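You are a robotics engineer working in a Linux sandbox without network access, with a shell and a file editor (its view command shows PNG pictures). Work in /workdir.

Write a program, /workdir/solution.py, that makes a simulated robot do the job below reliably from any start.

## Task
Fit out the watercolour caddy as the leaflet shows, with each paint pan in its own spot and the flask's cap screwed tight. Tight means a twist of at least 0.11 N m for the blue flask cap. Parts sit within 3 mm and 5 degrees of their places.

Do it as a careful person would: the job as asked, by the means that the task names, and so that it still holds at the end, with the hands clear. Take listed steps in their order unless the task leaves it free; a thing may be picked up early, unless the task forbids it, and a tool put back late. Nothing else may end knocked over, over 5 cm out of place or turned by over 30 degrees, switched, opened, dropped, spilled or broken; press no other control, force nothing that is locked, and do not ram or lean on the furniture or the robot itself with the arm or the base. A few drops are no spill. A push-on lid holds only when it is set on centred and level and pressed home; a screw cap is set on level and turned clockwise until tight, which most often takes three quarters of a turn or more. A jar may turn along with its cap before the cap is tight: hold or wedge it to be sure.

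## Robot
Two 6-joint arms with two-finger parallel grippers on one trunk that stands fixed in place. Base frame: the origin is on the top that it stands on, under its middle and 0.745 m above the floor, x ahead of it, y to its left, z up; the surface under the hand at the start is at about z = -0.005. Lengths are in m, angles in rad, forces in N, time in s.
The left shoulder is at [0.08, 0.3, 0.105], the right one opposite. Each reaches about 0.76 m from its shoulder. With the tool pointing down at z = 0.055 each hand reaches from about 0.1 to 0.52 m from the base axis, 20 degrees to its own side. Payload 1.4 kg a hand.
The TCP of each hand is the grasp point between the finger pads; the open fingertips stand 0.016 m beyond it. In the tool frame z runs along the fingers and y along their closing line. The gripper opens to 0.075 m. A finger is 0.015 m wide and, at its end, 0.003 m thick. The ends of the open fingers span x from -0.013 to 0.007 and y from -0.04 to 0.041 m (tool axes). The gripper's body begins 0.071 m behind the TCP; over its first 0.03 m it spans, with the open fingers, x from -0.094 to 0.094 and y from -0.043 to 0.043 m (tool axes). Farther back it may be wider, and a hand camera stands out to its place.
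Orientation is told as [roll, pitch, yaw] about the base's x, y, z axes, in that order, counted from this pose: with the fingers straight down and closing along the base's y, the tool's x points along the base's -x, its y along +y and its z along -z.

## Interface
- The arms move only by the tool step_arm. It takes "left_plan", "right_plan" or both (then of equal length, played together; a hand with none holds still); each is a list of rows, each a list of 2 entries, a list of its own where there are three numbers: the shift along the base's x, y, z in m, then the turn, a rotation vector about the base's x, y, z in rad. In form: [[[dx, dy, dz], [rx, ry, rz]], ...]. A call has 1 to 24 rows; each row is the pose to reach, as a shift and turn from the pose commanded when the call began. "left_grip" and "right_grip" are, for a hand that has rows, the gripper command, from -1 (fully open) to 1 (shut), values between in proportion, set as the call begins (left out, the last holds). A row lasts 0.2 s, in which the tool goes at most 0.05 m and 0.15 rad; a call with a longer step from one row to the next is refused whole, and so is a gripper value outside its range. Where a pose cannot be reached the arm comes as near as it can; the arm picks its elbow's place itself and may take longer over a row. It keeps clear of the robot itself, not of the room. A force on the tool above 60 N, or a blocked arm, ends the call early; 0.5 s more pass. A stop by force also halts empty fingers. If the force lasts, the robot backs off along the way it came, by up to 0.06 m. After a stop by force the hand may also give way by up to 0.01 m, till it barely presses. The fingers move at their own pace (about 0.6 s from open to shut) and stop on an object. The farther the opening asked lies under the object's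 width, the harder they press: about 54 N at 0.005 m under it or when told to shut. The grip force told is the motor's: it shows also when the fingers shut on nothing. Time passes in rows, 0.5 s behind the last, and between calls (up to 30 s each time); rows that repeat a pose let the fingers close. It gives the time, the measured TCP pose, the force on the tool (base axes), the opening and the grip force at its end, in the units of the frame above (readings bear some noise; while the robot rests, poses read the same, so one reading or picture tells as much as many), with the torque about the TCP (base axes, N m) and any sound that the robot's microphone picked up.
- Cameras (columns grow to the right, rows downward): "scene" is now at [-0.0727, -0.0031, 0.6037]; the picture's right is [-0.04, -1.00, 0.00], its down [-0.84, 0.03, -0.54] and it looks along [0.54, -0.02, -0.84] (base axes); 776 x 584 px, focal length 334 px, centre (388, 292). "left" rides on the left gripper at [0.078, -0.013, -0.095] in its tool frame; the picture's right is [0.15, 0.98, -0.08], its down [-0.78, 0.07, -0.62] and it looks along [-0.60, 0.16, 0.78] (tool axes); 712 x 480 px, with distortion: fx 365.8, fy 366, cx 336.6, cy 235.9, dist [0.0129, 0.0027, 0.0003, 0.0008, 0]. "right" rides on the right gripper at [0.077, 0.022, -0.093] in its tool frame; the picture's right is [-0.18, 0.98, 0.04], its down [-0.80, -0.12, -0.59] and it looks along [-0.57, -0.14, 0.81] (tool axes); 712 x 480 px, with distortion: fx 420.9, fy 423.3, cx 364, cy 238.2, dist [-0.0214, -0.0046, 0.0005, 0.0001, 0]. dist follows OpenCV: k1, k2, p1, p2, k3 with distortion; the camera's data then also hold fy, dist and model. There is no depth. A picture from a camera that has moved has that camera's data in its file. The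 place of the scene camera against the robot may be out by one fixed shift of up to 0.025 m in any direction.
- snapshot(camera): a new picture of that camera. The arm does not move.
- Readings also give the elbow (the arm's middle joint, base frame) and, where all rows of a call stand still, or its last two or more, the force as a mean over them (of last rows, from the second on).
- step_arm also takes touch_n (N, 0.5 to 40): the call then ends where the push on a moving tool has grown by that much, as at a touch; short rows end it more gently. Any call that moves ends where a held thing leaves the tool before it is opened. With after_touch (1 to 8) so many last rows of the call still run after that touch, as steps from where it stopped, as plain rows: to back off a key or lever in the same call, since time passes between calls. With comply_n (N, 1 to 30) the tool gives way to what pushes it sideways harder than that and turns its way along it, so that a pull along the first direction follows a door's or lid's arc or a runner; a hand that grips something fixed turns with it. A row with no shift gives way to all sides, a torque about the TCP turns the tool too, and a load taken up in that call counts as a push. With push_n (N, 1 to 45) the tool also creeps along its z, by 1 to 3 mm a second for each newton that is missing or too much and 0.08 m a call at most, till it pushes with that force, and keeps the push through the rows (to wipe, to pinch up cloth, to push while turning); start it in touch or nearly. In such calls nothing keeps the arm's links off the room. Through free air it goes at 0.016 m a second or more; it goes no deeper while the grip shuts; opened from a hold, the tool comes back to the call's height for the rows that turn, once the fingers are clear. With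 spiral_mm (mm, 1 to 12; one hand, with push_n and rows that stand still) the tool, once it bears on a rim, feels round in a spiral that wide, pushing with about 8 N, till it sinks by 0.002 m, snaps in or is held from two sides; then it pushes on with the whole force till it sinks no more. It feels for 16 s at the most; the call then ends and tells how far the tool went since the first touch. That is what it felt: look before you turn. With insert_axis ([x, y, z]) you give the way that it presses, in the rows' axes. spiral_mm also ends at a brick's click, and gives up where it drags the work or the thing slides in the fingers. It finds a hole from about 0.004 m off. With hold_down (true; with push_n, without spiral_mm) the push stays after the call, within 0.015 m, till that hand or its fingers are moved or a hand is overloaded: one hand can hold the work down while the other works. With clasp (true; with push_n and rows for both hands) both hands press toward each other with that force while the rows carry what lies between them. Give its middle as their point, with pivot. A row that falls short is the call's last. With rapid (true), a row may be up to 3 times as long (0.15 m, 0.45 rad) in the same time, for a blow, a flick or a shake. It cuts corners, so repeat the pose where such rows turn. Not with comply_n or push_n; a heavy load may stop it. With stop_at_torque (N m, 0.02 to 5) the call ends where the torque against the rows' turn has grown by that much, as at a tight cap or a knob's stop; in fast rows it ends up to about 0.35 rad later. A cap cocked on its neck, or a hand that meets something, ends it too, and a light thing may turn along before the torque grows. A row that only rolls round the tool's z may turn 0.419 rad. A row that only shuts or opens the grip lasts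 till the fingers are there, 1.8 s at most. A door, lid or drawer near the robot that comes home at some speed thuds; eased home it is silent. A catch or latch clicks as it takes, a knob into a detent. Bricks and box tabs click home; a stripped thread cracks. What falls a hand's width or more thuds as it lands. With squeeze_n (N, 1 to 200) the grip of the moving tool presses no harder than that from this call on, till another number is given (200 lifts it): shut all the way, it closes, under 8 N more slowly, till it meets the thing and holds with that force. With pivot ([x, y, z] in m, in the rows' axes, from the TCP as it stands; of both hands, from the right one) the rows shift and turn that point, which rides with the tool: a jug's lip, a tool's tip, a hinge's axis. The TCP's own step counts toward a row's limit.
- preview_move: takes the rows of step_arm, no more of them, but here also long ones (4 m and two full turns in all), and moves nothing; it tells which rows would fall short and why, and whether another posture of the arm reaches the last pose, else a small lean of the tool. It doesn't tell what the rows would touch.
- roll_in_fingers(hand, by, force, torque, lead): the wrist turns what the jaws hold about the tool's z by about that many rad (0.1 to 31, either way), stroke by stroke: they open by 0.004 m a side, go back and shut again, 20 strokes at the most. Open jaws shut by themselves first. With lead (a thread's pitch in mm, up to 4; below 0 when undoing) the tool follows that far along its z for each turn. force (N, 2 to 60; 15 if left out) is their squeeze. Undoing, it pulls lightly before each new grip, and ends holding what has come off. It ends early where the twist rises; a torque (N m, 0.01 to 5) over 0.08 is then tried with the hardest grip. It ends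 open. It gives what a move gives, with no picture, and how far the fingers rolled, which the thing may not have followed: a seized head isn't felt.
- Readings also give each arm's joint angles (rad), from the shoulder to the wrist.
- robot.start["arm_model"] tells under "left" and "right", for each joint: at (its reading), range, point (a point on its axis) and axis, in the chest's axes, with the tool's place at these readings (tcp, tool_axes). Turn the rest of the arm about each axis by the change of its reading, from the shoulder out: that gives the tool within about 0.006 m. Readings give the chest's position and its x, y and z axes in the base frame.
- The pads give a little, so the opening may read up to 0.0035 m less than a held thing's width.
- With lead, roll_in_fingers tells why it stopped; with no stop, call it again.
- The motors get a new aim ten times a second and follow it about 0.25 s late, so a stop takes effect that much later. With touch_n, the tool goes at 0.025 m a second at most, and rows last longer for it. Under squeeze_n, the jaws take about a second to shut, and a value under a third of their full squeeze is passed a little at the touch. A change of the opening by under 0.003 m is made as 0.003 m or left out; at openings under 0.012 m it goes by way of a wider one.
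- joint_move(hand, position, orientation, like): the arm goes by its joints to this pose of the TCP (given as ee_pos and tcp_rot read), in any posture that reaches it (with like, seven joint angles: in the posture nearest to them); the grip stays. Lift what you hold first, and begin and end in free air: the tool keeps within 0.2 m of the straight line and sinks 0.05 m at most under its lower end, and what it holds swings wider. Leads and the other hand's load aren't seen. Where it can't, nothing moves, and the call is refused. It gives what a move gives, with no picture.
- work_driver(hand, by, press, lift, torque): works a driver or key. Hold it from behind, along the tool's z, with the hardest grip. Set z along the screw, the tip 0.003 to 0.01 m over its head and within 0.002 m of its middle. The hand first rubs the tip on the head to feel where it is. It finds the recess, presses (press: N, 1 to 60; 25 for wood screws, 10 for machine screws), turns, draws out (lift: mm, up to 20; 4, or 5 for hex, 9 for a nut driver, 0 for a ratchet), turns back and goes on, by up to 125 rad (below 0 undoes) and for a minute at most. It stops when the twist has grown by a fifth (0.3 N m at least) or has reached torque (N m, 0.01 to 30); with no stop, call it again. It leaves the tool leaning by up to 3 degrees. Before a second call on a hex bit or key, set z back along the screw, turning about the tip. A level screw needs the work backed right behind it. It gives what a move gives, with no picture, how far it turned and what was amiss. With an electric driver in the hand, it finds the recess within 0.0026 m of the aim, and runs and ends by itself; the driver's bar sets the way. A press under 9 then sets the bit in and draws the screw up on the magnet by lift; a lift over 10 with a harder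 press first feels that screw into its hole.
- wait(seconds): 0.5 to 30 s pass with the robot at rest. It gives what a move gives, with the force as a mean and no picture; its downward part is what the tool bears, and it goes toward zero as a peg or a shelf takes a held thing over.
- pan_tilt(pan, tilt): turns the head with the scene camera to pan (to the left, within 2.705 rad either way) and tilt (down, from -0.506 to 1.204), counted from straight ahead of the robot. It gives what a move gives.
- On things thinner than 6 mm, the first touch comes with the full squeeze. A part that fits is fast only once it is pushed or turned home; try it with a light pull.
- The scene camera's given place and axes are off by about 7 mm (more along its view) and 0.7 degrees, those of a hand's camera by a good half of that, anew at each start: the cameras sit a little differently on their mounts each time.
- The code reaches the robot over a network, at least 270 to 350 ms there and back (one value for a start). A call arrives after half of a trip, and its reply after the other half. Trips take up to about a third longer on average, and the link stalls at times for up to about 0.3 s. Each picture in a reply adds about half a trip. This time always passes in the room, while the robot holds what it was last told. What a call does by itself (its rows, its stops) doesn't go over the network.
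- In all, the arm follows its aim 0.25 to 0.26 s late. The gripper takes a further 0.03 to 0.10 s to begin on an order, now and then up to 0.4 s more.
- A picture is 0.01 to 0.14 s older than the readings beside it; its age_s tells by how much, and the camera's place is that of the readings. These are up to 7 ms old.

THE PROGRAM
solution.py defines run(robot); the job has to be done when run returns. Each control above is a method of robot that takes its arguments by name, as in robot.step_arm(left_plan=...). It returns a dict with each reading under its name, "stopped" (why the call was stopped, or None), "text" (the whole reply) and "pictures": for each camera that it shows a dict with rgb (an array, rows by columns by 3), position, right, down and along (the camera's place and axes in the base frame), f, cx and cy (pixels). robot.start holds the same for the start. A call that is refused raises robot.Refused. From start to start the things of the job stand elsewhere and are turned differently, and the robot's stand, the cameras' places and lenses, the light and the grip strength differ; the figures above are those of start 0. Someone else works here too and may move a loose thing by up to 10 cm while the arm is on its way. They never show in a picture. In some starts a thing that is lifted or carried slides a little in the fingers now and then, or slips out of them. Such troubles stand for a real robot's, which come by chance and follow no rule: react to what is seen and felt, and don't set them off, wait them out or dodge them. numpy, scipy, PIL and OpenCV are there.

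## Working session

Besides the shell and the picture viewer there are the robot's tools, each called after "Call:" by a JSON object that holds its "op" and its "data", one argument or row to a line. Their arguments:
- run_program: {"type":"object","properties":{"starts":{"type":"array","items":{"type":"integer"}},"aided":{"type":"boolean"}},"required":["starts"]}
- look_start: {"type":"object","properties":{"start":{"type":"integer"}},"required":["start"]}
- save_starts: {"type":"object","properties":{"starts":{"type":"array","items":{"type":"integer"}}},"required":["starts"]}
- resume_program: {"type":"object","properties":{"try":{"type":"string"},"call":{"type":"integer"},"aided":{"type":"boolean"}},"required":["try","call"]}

Start 0 reads:
time_s: 0.0
left_ee_pos: [0.3926, 0.2947, 0.116]
left_tcp_rot: [-0.009, 0.032, 0.002]
left_wrist_force: [0.4, 0.5, -0.4]
left_moment: [-0.01, 0.02, 0.01]
left_opening: 0.075
left_grasp_force: 0.1
left_joint angles: [0.01, 0.438, 0.0, 1.33, 1.405, 1.562, 0.012]
left_elbow: [0.192, 0.2991, 0.3442]
right_ee_pos: [0.3976, -0.2939, 0.1206]
right_tcp_rot: [0.014, 0.026, 0.002]
right_wrist_force: [0.0, 0.1, 0.4]
right_moment: [0.0, 0.04, 0.03]
right_opening: 0.075
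right_grasp_force: 0.0
right_joint angles: [0.01, 0.456, 0.0, 1.286, 1.426, 1.555, 0.009]
right_elbow: [0.196, -0.299, 0.3421]
chest position: [-0.0001, -0.0, 0.1051]
chest axes: [[1.0, 0.0, 0.0], [0.0, 1.0, 0.0], [0.0, 0.0, 1.0]]
head pan, tilt: [-0.035, 1.002]
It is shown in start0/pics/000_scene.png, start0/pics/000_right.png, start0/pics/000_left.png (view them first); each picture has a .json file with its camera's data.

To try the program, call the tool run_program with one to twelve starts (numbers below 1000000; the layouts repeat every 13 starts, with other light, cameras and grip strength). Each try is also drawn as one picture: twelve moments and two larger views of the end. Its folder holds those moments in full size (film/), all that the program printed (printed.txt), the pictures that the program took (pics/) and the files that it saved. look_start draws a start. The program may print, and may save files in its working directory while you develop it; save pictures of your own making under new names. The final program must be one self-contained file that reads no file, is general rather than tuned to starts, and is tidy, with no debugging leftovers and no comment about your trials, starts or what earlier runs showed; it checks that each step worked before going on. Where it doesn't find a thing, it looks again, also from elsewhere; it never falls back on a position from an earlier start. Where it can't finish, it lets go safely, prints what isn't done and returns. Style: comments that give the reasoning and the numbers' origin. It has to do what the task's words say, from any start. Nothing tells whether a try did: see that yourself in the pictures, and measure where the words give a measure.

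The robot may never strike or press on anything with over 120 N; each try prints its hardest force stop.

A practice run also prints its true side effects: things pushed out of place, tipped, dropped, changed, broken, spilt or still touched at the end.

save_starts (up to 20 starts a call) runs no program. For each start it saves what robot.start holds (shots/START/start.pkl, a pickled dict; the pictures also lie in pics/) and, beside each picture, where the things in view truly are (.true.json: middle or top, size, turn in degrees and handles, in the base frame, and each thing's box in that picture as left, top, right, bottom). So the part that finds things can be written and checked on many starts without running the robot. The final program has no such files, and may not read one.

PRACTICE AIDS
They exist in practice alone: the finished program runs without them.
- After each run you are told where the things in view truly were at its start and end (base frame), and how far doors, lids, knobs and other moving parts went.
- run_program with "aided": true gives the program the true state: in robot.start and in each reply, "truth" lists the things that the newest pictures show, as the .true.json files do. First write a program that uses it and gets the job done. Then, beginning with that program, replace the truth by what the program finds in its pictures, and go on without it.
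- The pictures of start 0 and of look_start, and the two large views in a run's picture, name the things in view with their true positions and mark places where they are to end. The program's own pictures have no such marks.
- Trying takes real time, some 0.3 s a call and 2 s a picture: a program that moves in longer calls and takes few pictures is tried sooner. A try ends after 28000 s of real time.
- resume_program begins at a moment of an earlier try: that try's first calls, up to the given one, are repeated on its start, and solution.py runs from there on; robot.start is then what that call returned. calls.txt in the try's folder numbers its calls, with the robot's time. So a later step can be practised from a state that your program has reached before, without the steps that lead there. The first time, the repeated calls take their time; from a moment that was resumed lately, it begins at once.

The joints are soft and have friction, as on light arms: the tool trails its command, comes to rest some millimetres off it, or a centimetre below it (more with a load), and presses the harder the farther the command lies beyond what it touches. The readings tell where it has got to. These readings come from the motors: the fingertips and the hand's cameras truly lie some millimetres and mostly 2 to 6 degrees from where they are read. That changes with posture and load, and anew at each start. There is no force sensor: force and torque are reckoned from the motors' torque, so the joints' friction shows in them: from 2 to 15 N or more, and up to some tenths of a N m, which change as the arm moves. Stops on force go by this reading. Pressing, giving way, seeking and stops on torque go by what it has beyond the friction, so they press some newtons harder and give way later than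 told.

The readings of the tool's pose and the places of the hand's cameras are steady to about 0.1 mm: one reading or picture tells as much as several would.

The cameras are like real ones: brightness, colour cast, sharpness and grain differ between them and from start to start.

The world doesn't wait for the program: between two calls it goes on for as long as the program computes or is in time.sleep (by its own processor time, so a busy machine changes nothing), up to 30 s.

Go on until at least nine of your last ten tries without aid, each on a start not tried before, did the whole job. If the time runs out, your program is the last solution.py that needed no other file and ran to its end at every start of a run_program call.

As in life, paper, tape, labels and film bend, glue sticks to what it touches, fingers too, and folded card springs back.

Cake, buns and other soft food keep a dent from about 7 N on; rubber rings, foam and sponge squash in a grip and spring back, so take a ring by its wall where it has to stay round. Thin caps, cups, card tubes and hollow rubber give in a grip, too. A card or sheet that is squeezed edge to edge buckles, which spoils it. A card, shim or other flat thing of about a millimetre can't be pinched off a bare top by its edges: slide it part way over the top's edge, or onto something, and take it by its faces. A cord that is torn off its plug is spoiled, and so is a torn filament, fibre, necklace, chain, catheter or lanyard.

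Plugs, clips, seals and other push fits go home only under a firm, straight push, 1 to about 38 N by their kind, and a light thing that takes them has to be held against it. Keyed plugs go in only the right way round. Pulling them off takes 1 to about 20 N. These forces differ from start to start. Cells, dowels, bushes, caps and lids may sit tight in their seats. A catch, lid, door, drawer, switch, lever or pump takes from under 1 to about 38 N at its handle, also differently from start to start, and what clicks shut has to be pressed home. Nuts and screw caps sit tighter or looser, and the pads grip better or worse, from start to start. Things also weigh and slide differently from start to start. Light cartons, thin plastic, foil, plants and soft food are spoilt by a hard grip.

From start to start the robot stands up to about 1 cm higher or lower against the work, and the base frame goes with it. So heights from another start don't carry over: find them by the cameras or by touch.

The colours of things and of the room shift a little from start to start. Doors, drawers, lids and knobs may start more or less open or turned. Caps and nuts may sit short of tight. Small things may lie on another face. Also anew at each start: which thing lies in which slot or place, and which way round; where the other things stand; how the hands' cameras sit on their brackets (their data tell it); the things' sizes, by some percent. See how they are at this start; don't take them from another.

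```bash
cd /workdir; ls -laR . | head -50; cat start0/pics/*.json; nproc; free -g; python3 -V
```

```text
.:
total 16
drwxr-xr-x  4 agent agent 4096 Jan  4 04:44 .
drwxr-xr-x 22 root  root  4096 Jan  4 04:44 ..
drwxr-xr-x  2 agent agent 4096 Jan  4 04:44 pics
drwxr-xr-x  3 agent agent 4096 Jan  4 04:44 start0

./pics:
total 8
drwxr-xr-x 2 agent agent 4096 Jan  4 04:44 .
drwxr-xr-x 4 agent agent 4096 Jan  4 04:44 ..

./start0:
total 12
drwxr-xr-x 3 agent agent 4096 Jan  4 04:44 .
drwxr-xr-x 4 agent agent 4096 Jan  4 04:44 ..
drwxr-xr-x 2 agent agent 4096 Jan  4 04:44 pics

./start0/pics:
total 1476
drwxr-xr-x 2 agent agent   4096 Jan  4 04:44 .
drwxr-xr-x 3 agent agent   4096 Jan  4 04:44 ..
-rw-r--r-- 1 agent agent    271 Jan  1  1970 000_left.json
-rw-r--r-- 1 agent agent 421348 Jan  1  1970 000_left.png
-rw-r--r-- 1 agent agent    278 Jan  1  1970 000_right.json
-rw-r--r-- 1 agent agent 422155 Jan  1  1970 000_right.png
-rw-r--r-- 1 agent agent    201 Jan  1  1970 000_scene.json
-rw-r--r-- 1 agent agent 641647 Jan  1  1970 000_scene.png
{"position": [0.3181, 0.2837, 0.215], "right": [-0.1503, 0.9855, 0.078], "down": [0.8038, 0.0759, 0.59], "along": [0.5756, 0.1513, -0.8036], "f": 365.8, "cx": 336.6, "cy": 235.9, "fy": 366.0, "dist": [0.0129, 0.0027, 0.0003, 0.0008, 0], "model": "radial", "age_s": 0.024}{"position": [0.3225, -0.2731, 0.2147], "right": [0.1803, 0.983, -0.0334], "down": [0.815, -0.1303, 0.5648], "along": [0.5508, -0.1291, -0.8246], "f": 420.9, "cx": 364.0, "cy": 238.2, "fy": 423.3, "dist": [-0.0214, -0.0046, 0.0005, 0.0001, 0], "model": "radial", "age_s": 0.033}{"position": [-0.0727, -0.0031, 0.6037], "right": [-0.0354, -0.9994, 0.0], "down": [-0.8423, 0.0298, -0.5382], "along": [0.5378, -0.0191, -0.8428], "f": 333.6, "cx": 388.0, "cy": 292.0, "age_s": 0.031}2
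               total        used        free      shared  buff/cache   available
Mem:               3           0           3           0           0           3
Swap:              0           0           0
Python 3.13.15
```

View /workdir/start0/pics/000_scene.png

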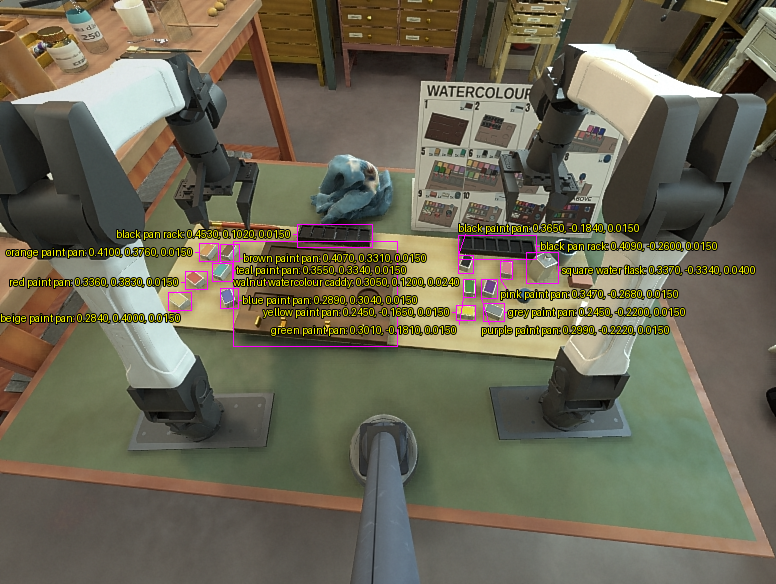

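View /workdir/start0/pics/000_right.png

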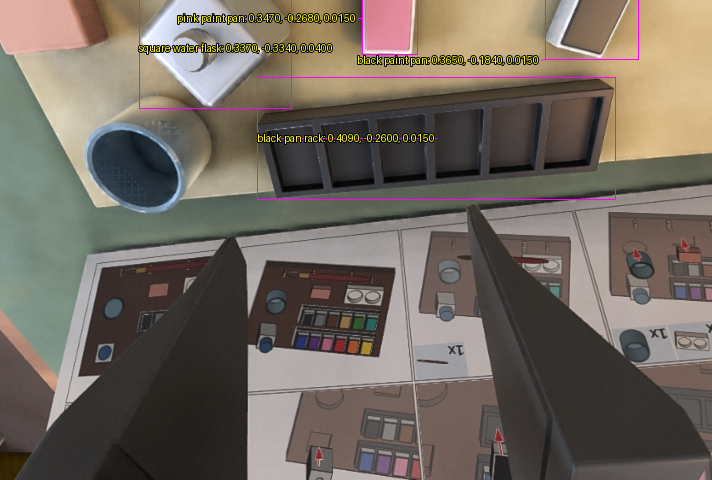

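View /workdir/start0/pics/000_left.png

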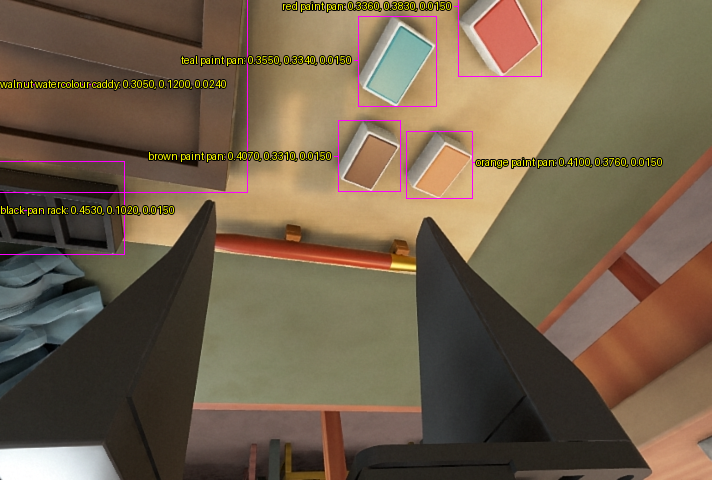

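Call:
{"op": "save_starts", "data": {
  "starts": [0,1,2,3,4,5,6,7,8,9,10,11,12,13,14,15,16,17,18,19]
}}

```text
shots/0: start.pkl, pics/000_scene.true.json, pics/000_right.true.json, pics/000_left.true.json
shots/1: start.pkl, pics/000_scene.true.json, pics/000_right.true.json, pics/000_left.true.json
shots/2: start.pkl, pics/000_scene.true.json, pics/000_right.true.json, pics/000_left.true.json
shots/3: start.pkl, pics/000_scene.true.json, pics/000_right.true.json, pics/000_left.true.json
shots/4: start.pkl, pics/000_scene.true.json, pics/000_right.true.json, pics/000_left.true.json
shots/5: start.pkl, pics/000_scene.true.json, pics/000_right.true.json, pics/000_left.true.json
shots/6: start.pkl, pics/000_scene.true.json, pics/000_right.true.json, pics/000_left.true.json
shots/7: start.pkl, pics/000_scene.true.json, pics/000_right.true.json, pics/000_left.true.json
shots/8: start.pkl, pics/000_scene.true.json, pics/000_right.true.json, pics/000_left.true.json
shots/9: start.pkl, pics/000_scene.true.json, pics/000_right.true.json, pics/000_left.true.json
shots/10: start.pkl, pics/000_scene.true.json, pics/000_right.true.json, pics/000_left.true.json
shots/11: start.pkl, pics/000_scene.true.json, pics/000_right.true.json, pics/000_left.true.json
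shots/12: start.pkl, pics/000_scene.true.json, pics/000_right.true.json, pics/000_left.true.json
shots/13: start.pkl, pics/000_scene.true.json, pics/000_right.true.json, pics/000_left.true.json
shots/14: start.pkl, pics/000_scene.true.json, pics/000_right.true.json, pics/000_left.true.json
shots/15: start.pkl, pics/000_scene.true.json, pics/000_right.true.json, pics/000_left.true.json
shots/16: start.pkl, pics/000_scene.true.json, pics/000_right.true.json, pics/000_left.true.json
shots/17: start.pkl, pics/000_scene.true.json, pics/000_right.true.json, pics/000_left.true.json
shots/18: start.pkl, pics/000_scene.true.json, pics/000_right.true.json, pics/000_left.true.json
shots/19: start.pkl, pics/000_scene.true.json, pics/000_right.true.json, pics/000_left.true.json
```

Call:
{"op": "look_start", "data": {
  "start": 1
}}

```text
time_s: 0.0
left_ee_pos: [0.3981, 0.2943, 0.1155]
left_tcp_rot: [-0.011, 0.009, 0.002]
left_wrist_force: [0.6, -0.7, 0.3]
left_moment: [0.02, 0.04, -0.03]
left_opening: 0.0749
left_grasp_force: 0.0
left_joint angles: [0.01, 0.438, 0.0, 1.326, 1.384, 1.56, 0.012]
left_elbow: [0.192, 0.2989, 0.344]
right_ee_pos: [0.3974, -0.295, 0.1212]
right_tcp_rot: [0.01, 0.026, 0.004]
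right_wrist_force: [-0.1, 0.1, 0.1]
right_moment: [-0.01, 0.02, -0.01]
right_opening: 0.0749
right_grasp_force: 0.0
right_joint angles: [0.009, 0.456, 0.0, 1.283, 1.429, 1.56, 0.005]
right_elbow: [0.1959, -0.299, 0.342]
chest position: [-0.0001, 0.0001, 0.1051]
chest axes: [[1.0, 0.0, 0.0], [0.0, 1.0, 0.0], [0.0, 0.0, 1.0]]
head pan, tilt: [-0.094, 1.007]
pictures: runs/002_start1/pics/000_scene.png, runs/002_start1/pics/000_right.png, runs/002_start1/pics/000_left.png
```

```bash
cd /workdir; ls shots/0 shots/0/pics; python3 -c "
import json,pickle
for n in ['scene','left','right']:
    d=json.load(open(f'shots/0/pics/000_{n}.true.json'))
    print(n)
    for t in (d if isinstance(d,list) else d.items()): print('  ',t)
s=pickle.load(open('shots/0/start.pkl','rb'))
for k,v in s.items():
    if k=='pictures':
        for c,p in v.items(): print(c,{a:(b if a!='rgb' else b.shape) for a,b in p.items()})
    else: print(k,v)
"; pip list 2>/dev/null
```

```text
shots/0:
pics
start.pkl

shots/0/pics:
000_left.json
000_left.png
000_left.true.json
000_right.json
000_right.png
000_right.true.json
000_scene.json
000_scene.png
000_scene.true.json
scene
   ('time_s', 0.0)
   ('things', [{'name': 'walnut watercolour caddy', 'centre': [0.305, 0.12, 0.024], 'size': [0.289, 0.217, 0.035], 'yaw': -97.0, 'tilt': 0, 'foot_top_z': [0.007, 0.042], 'box': [233, 241, 397, 346]}, {'name': 'black pan rack', 'centre': [0.453, 0.102, 0.015], 'size': [0.165, 0.041, 0.016], 'yaw': 83.0, 'tilt': 0, 'foot_top_z': [0.007, 0.023], 'box': [297, 224, 372, 247]}, {'name': 'black pan rack', 'centre': [0.409, -0.26, 0.015], 'size': [0.165, 0.041, 0.016], 'yaw': 83.0, 'tilt': 0, 'foot_top_z': [0.007, 0.023], 'box': [458, 235, 536, 259]}, {'name': 'yellow paint pan', 'centre': [0.245, -0.165, 0.015], 'size':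 [0.022, 0.033, 0.016], 'yaw': -11.0, 'tilt': 0, 'foot_top_z': [0.007, 0.023], 'box': [456, 305, 475, 320]}, {'name': 'orange paint pan', 'centre': [0.41, 0.376, 0.015], 'size': [0.022, 0.033, 0.016], 'yaw': 71.0, 'tilt': 0, 'foot_top_z': [0.007, 0.023], 'box': [199, 243, 218, 261]}, {'name': 'red paint pan', 'centre': [0.336, 0.383, 0.015], 'size': [0.022, 0.033, 0.016], 'yaw': 143.0, 'tilt': 0, 'foot_top_z': [0.007, 0.023], 'box': [185, 271, 207, 289]}, {'name': 'pink paint pan', 'centre': [0.347, -0.268, 0.015], 'size': [0.022, 0.033, 0.016], 'yaw': -104.0, 'tilt': 0, 'foot_top_z': [0.007, 0.023], 'box': [500, 261, 512, 279]}, {'name': 'purple paint pan', 'centre': [0.299, -0.222, 0.015], 'size': [0.022, 0.033, 0.016], 'yaw': 65.0, 'tilt': 0, 'foot_top_z': [0.007, 0.023], 'box': [481, 279, 497, 298]}, {'name': 'blue paint pan', 'centre': [0.289, 0.304, 0.015], 'size': [0.022, 0.033, 0.016], 'yaw': -61.0, 'tilt': 0, 'foot_top_z': [0.007, 0.023], 'box': [220, 288, 238, 308]}, {'name': 'teal paint pan', 'centre': [0.355, 0.334, 0.015], 'size': [0.022, 0.033, 0.016], 'yaw': 69.0, 'tilt': 0, 'foot_top_z': [0.007, 0.023], 'box': [212, 263, 232, 281]}, {'name': 'green paint pan', 'centre': [0.301, -0.181, 0.015], 'size': [0.022, 0.033, 0.016], 'yaw': -101.0, 'tilt': 0, 'foot_top_z': [0.007, 0.023], 'box': [463, 279, 475, 297]}, {'name': 'beige paint pan', 'centre': [0.284, 0.4, 0.015], 'size': [0.022, 0.033, 0.016], 'yaw': -34.0, 'tilt': 0, 'foot_top_z': [0.007, 0.023], 'box': [168, 292, 191, 310]}, {'name': 'brown paint pan', 'centre': [0.407, 0.331, 0.015], 'size': [0.022, 0.033, 0.016], 'yaw': -109.0, 'tilt': 0, 'foot_top_z': [0.007, 0.023], 'box': [220, 244, 239, 261]}, {'name': 'grey paint pan', 'centre': [0.245, -0.22, 0.015], 'size': [0.022, 0.033, 0.016], 'yaw': -29.0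, 'tilt': 0, 'foot_top_z': [0.007, 0.023], 'box': [483, 303, 504, 321]}, {'name': 'black paint pan', 'centre': [0.365, -0.184, 0.015], 'size': [0.022, 0.033, 0.016], 'yaw': 65.0, 'tilt': 0, 'foot_top_z': [0.007, 0.023], 'box': [458, 255, 473, 273]}, {'name': 'square water flask', 'centre': [0.337, -0.334, 0.04], 'size': [0.035, 0.035, 0.066], 'yaw': -154.0, 'tilt': 0, 'foot_top_z': [0.007, 0.073], 'box': [526, 252, 558, 283]}])
left
   ('time_s', 0.0)
   ('things', [{'name': 'walnut watercolour caddy', 'centre': [0.305, 0.12, 0.024], 'size': [0.289, 0.217, 0.035], 'yaw': -97.0, 'tilt': 0, 'foot_top_z': [0.007, 0.042], 'box': [-43, -21, 247, 192]}, {'name': 'black pan rack', 'centre': [0.453, 0.102, 0.015], 'size': [0.165, 0.041, 0.016], 'yaw': 83.0, 'tilt': 0, 'foot_top_z': [0.007, 0.023], 'box': [-40, 161, 124, 254]}, {'name': 'black pan rack', 'centre': [0.409, -0.26, 0.015], 'size': [0.165, 0.041, 0.016], 'yaw': 83.0, 'tilt': 0, 'foot_top_z': [0.007, 0.023]}, {'name': 'yellow paint pan', 'centre': [0.245, -0.165, 0.015], 'size': [0.022, 0.033, 0.016], 'yaw': -11.0, 'tilt': 0, 'foot_top_z': [0.007, 0.023]}, {'name': 'orange paint pan', 'centre': [0.41, 0.376, 0.015], 'size': [0.022, 0.033, 0.016], 'yaw': 71.0, 'tilt': 0, 'foot_top_z': [0.007, 0.023], 'box': [406, 131, 472, 198]}, {'name': 'red paint pan', 'centre': [0.336, 0.383, 0.015], 'size': [0.022, 0.033, 0.016], 'yaw': 143.0, 'tilt': 0, 'foot_top_z': [0.007, 0.023], 'box': [458, -18, 541, 76]}, {'name': 'pink paint pan', 'centre': [0.347, -0.268, 0.015], 'size': [0.022, 0.033, 0.016], 'yaw': -104.0, 'tilt': 0, 'foot_top_z': [0.007, 0.023]}, {'name': 'purple paint pan', 'centre': [0.299, -0.222, 0.015], 'size': [0.022, 0.033, 0.016], 'yaw': 65.0, 'tilt': 0, 'foot_top_z': [0.007, 0.023]}, {'name': 'blue paint pan',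 'centre': [0.289, 0.304, 0.015], 'size': [0.022, 0.033, 0.016], 'yaw': -61.0, 'tilt': 0, 'foot_top_z': [0.007, 0.023]}, {'name': 'teal paint pan', 'centre': [0.355, 0.334, 0.015], 'size': [0.022, 0.033, 0.016], 'yaw': 69.0, 'tilt': 0, 'foot_top_z': [0.007, 0.023], 'box': [358, 16, 436, 106]}, {'name': 'green paint pan', 'centre': [0.301, -0.181, 0.015], 'size': [0.022, 0.033, 0.016], 'yaw': -101.0, 'tilt': 0, 'foot_top_z': [0.007, 0.023]}, {'name': 'beige paint pan', 'centre': [0.284, 0.4, 0.015], 'size': [0.022, 0.033, 0.016], 'yaw': -34.0, 'tilt': 0, 'foot_top_z': [0.007, 0.023]}, {'name': 'brown paint pan', 'centre': [0.407, 0.331, 0.015], 'size': [0.022, 0.033, 0.016], 'yaw': -109.0, 'tilt': 0, 'foot_top_z': [0.007, 0.023], 'box': [338, 120, 400, 191]}, {'name': 'grey paint pan', 'centre': [0.245, -0.22, 0.015], 'size': [0.022, 0.033, 0.016], 'yaw': -29.0, 'tilt': 0, 'foot_top_z': [0.007, 0.023]}, {'name': 'black paint pan', 'centre': [0.365, -0.184, 0.015], 'size': [0.022, 0.033, 0.016], 'yaw': 65.0, 'tilt': 0, 'foot_top_z': [0.007, 0.023]}, {'name': 'square water flask', 'centre': [0.337, -0.334, 0.04], 'size': [0.035, 0.035, 0.066], 'yaw': -154.0, 'tilt': 0, 'foot_top_z': [0.007, 0.073]}])
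right
   ('time_s', 0.0)
   ('things', [{'name': 'walnut watercolour caddy', 'centre': [0.305, 0.12, 0.024], 'size': [0.289, 0.217, 0.035], 'yaw': -97.0, 'tilt': 0, 'foot_top_z': [0.007, 0.042]}, {'name': 'black pan rack', 'centre': [0.453, 0.102, 0.015], 'size': [0.165, 0.041, 0.016], 'yaw': 83.0, 'tilt': 0, 'foot_top_z': [0.007, 0.023]}, {'name': 'black pan rack', 'centre': [0.409, -0.26, 0.015], 'size': [0.165, 0.041, 0.016], 'yaw': 83.0, 'tilt': 0, 'foot_top_z': [0.007, 0.023], 'box': [257, 77, 615, 199]}, {'name': 'yellow paint pan', 'centre': [0.245, -0.165, 0.015], 'size': [0.022, 0.033, 0.016], 'yaw': -11.0, 'tilt': 0, 'foot_top_z': [0.007, 0.023]}, {'name': 'orange paint pan', 'centre': [0.41, 0.376, 0.015], 'size': [0.022, 0.033, 0.016], 'yaw': 71.0, 'tilt': 0, 'foot_top_z': [0.007, 0.023]}, {'name': 'red paint pan', 'centre': [0.336, 0.383, 0.015], 'size': [0.022, 0.033, 0.016], 'yaw': 143.0, 'tilt': 0, 'foot_top_z': [0.007, 0.023]}, {'name': 'pink paint pan', 'centre': [0.347, -0.268, 0.015], 'size': [0.022, 0.033, 0.016], 'yaw': -104.0, 'tilt': 0, 'foot_top_z': [0.007, 0.023], 'box': [362, -17, 417, 54]}, {'name': 'purple paint pan', 'centre': [0.299, -0.222, 0.015], 'size': [0.022, 0.033, 0.016], 'yaw': 65.0, 'tilt': 0, 'foot_top_z': [0.007, 0.023]}, {'name': 'blue paint pan', 'centre': [0.289, 0.304, 0.015], 'size': [0.022, 0.033, 0.016], 'yaw': -61.0, 'tilt': 0, 'foot_top_z': [0.007, 0.023]}, {'name': 'teal paint pan', 'centre': [0.355, 0.334, 0.015], 'size': [0.022, 0.033, 0.016], 'yaw': 69.0, 'tilt': 0, 'foot_top_z': [0.007, 0.023]}, {'name': 'green paint pan', 'centre': [0.301, -0.181, 0.015], 'size': [0.022, 0.033, 0.016], 'yaw': -101.0, 'tilt': 0, 'foot_top_z': [0.007, 0.023]}, {'name': 'beige paint pan', 'centre': [0.284, 0.4, 0.015], 'size': [0.022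, 0.033, 0.016], 'yaw': -34.0, 'tilt': 0, 'foot_top_z': [0.007, 0.023]}, {'name': 'brown paint pan', 'centre': [0.407, 0.331, 0.015], 'size': [0.022, 0.033, 0.016], 'yaw': -109.0, 'tilt': 0, 'foot_top_z': [0.007, 0.023]}, {'name': 'grey paint pan', 'centre': [0.245, -0.22, 0.015], 'size': [0.022, 0.033, 0.016], 'yaw': -29.0, 'tilt': 0, 'foot_top_z': [0.007, 0.023]}, {'name': 'black paint pan', 'centre': [0.365, -0.184, 0.015], 'size': [0.022, 0.033, 0.016], 'yaw': 65.0, 'tilt': 0, 'foot_top_z': [0.007, 0.023], 'box': [545, -15, 638, 59]}, {'name': 'square water flask', 'centre': [0.337, -0.334, 0.04], 'size': [0.035, 0.035, 0.066], 'yaw': -154.0, 'tilt': 0, 'foot_top_z': [0.007, 0.073], 'box': [139, -16, 291, 108]}])
stopped None
text time_s: 0.0
left_ee_pos: [0.3926, 0.2947, 0.116]
left_tcp_rot: [-0.009, 0.032, 0.002]
left_wrist_force: [0.4, 0.5, -0.4]
left_moment: [-0.01, 0.02, 0.01]
left_opening: 0.075
left_grasp_force: 0.1
left_joint angles: [0.01, 0.438, 0.0, 1.33, 1.405, 1.562, 0.012]
left_elbow: [0.192, 0.2991, 0.3442]
right_ee_pos: [0.3976, -0.2939, 0.1206]
right_tcp_rot: [0.014, 0.026, 0.002]
right_wrist_force: [0.0, 0.1, 0.4]
right_moment: [0.0, 0.04, 0.03]
right_opening: 0.075
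right_grasp_force: 0.0
right_joint angles: [0.01, 0.456, 0.0, 1.286, 1.426, 1.555, 0.009]
right_elbow: [0.196, -0.299, 0.3421]
chest position: [-0.0001, -0.0, 0.1051]
chest axes: [[1.0, 0.0, 0.0], [0.0, 1.0, 0.0], [0.0, 0.0, 1.0]]
head pan, tilt: [-0.035, 1.002]
time_s 0.0
left_ee_pos [0.3926, 0.2947, 0.116]
left_tcp_rot [-0.009, 0.032, 0.002]
left_wrist_force [0.4, 0.5, -0.4]
left_moment [-0.01, 0.02, 0.01]
left_opening 0.075
left_grasp_force 0.1
left_joint angles [0.01, 0.438, 0.0, 1.33, 1.405, 1.562, 0.012]
left_elbow [0.192, 0.2991, 0.3442]
right_ee_pos [0.3976, -0.2939, 0.1206]
right_tcp_rot [0.014, 0.026, 0.002]
right_wrist_force [0.0, 0.1, 0.4]
right_moment [0.0, 0.04, 0.03]
right_opening 0.075
right_grasp_force 0.0
right_joint angles [0.01, 0.456, 0.0, 1.286, 1.426, 1.555, 0.009]
right_elbow [0.196, -0.299, 0.3421]
chest position [-0.0001, -0.0, 0.1051]
chest axes [[1.0, 0.0, 0.0], [0.0, 1.0, 0.0], [0.0, 0.0, 1.0]]
head pan, tilt [-0.035, 1.002]
scene {'position': array([-0.0727, -0.0031,  0.6037]), 'right': array([-0.0354, -0.9994,  0.    ]), 'down': array([-0.8423,  0.0298, -0.5382]), 'along': array([ 0.5378, -0.0191, -0.8428]), 'f': 333.6, 'cx': 388.0, 'cy': 292.0, 'age_s': 0.031, 'rgb': (584, 776, 3)}
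right {'position': array([ 0.3225, -0.2731,  0.2147]), 'right': array([ 0.1803,  0.983 , -0.0334]), 'down': array([ 0.815 , -0.1303,  0.5648]), 'along': array([ 0.5508, -0.1291, -0.8246]), 'f': 420.9, 'cx': 364.0, 'cy': 238.2, 'fy': 423.3, 'dist': array([-0.0214, -0.0046,  0.0005,  0.0001,  0.    ]), 'model': 'radial', 'age_s': 0.033, 'rgb': (480, 712, 3)}
left {'position': array([0.3181, 0.2837, 0.215 ]), 'right': array([-0.1503,  0.9855,  0.078 ]), 'down': array([0.8038, 0.0759, 0.59  ]), 'along': array([ 0.5756,  0.1513, -0.8036]), 'f': 365.8, 'cx': 336.6, 'cy': 235.9, 'fy': 366.0, 'dist': array([0.0129, 0.0027, 0.0003, 0.0008, 0.    ]), 'model': 'radial', 'age_s': 0.024, 'rgb': (480, 712, 3)}
arm_model {'left': {'at': [0.00995, 0.43878, 0.0, 1.32959, 1.40464, 1.56207, 0.01169], 'range': [[-2.58309, 3.01942], [-1.53589, 2.05949], [0.0, 0.0], [0.03491, 3.05433], [-1.53589, 1.53589], [0.03491, 3.10669], [-2.05949, 2.05949]], 'point': [[0.06, 0.3, -0.0409], [0.08, 0.2998, 0.0], [0.08, 0.2998, 0.0], [0.1922, 0.2987, 0.239], [0.4442, 0.2962, 0.2497], [0.4813, 0.2958, 0.1745], [0.4407, 0.2959, 0.1405]], 'axis': [[0.0, 0.0, -1.0], [0.0099, 1.0, 0.0], [0.0, 0.0, 0.0], [0.0099, 1.0, 0.0], [0.0099, 1.0, 0.0], [0.9995, -0.0099, -0.0315], [0.0316, 0.0084, 0.9995]], 'slides': [False, False, False, False, False, False, False], 'tcp': [0.3926, 0.2947, 0.0109], 'tool_axes': [[-0.9995, -0.0018, 0.0316], [-0.0021, 1.0, -0.0083], [-0.0316, -0.0084, -0.9995]]}, 'right': {'at': [0.01012, 0.45536, 0.0, 1.28683, 1.42524, 1.55579, 0.0082], 'range': [[-2.58309, 3.01942], [-1.53589, 2.05949], [0.0, 0.0], [0.03491, 3.05433], [-1.53589, 1.53589], [0.03491, 3.10669], [-2.05949, 2.05949]], 'point': [[0.06, -0.3, -0.0409], [0.08, -0.2998, 0.0], [0.08, -0.2998, 0.0], [0.1961, -0.2986, 0.2371], [0.4477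, -0.2961, 0.2545], [0.4853, -0.2957, 0.1795], [0.4449, -0.2956, 0.1452]], 'axis': [[0.0, 0.0, 1.0], [-0.0101, 1.0, 0.0], [0.0, 0.0, 0.0], [-0.0101, 1.0, 0.0], [-0.0101, 1.0, 0.0], [-0.9996, -0.0101, 0.0259], [-0.026, 0.0147, -0.9996]], 'slides': [False, False, False, False, False, False, False], 'tcp': [0.3975, -0.2938, 0.0154], 'tool_axes': [[-0.9997, -0.0019, 0.026], [-0.0016, 0.9999, 0.0147], [-0.026, 0.0147, -0.9996]]}}
```

View /workdir/runs/002_start1/pics/000_scene.png

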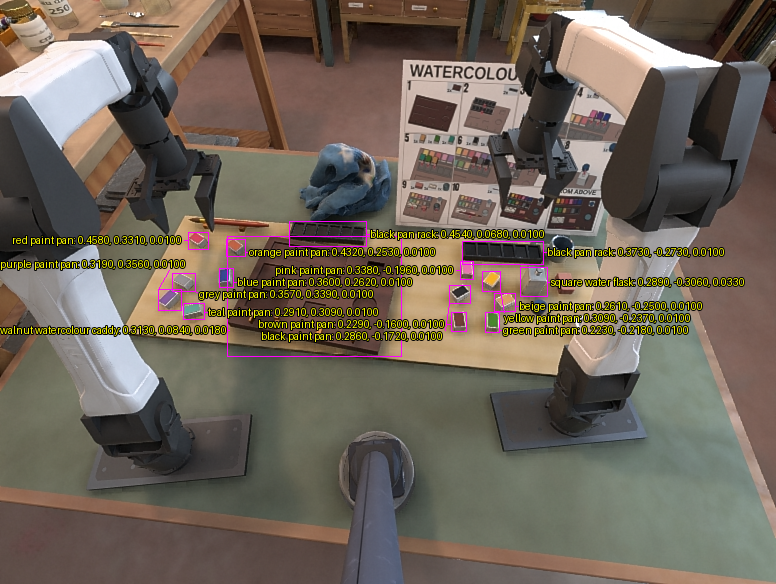

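```bash
cd /workdir; mkdir -p v; python3 -c "
import cv2,numpy as np,pickle
ims=[]
for i in range(14):
    s=pickle.load(open(f'shots/{i}/start.pkl','rb'))
    im=s['pictures']['scene']['rgb'][:,:,::-1]
    c=im[40:400,110:660].copy()
    c=cv2.resize(c,None,fx=1.75,fy=1.75,interpolation=cv2.INTER_CUBIC)
    cv2.putText(c,str(i),(5,30),0,1,(0,255,255),2)
    ims.append(c)
for k in range(0,12,4):
    cv2.imwrite(f'v/m{k}.jpg',np.vstack([np.hstack(ims[k:k+2]),np.hstack(ims[k+2:k+4])]),[1,92])
cv2.imwrite('v/m12.jpg',np.hstack(ims[12:14]))
"; python3 -c "import scipy,cv2,numpy,PIL;print(scipy.__version__,cv2.__version__,numpy.__version__,PIL.__version__)"; python3 -c "import matplotlib" ; which gcc g++ cc
```

```text
1.16.1 4.12.0 2.3.5 12.3.0Traceback (most recent call last):
  File "<string>", line 1, in <module>
    import matplotlib
ModuleNotFoundError: No module named 'matplotlib'
which: no gcc in (/usr/local/sbin:/usr/local/bin:/usr/sbin:/usr/bin:/sbin:/bin)
which: no g++ in (/usr/local/sbin:/usr/local/bin:/usr/sbin:/usr/bin:/sbin:/bin)
which: no cc in (/usr/local/sbin:/usr/local/bin:/usr/sbin:/usr/bin:/sbin:/bin)
```

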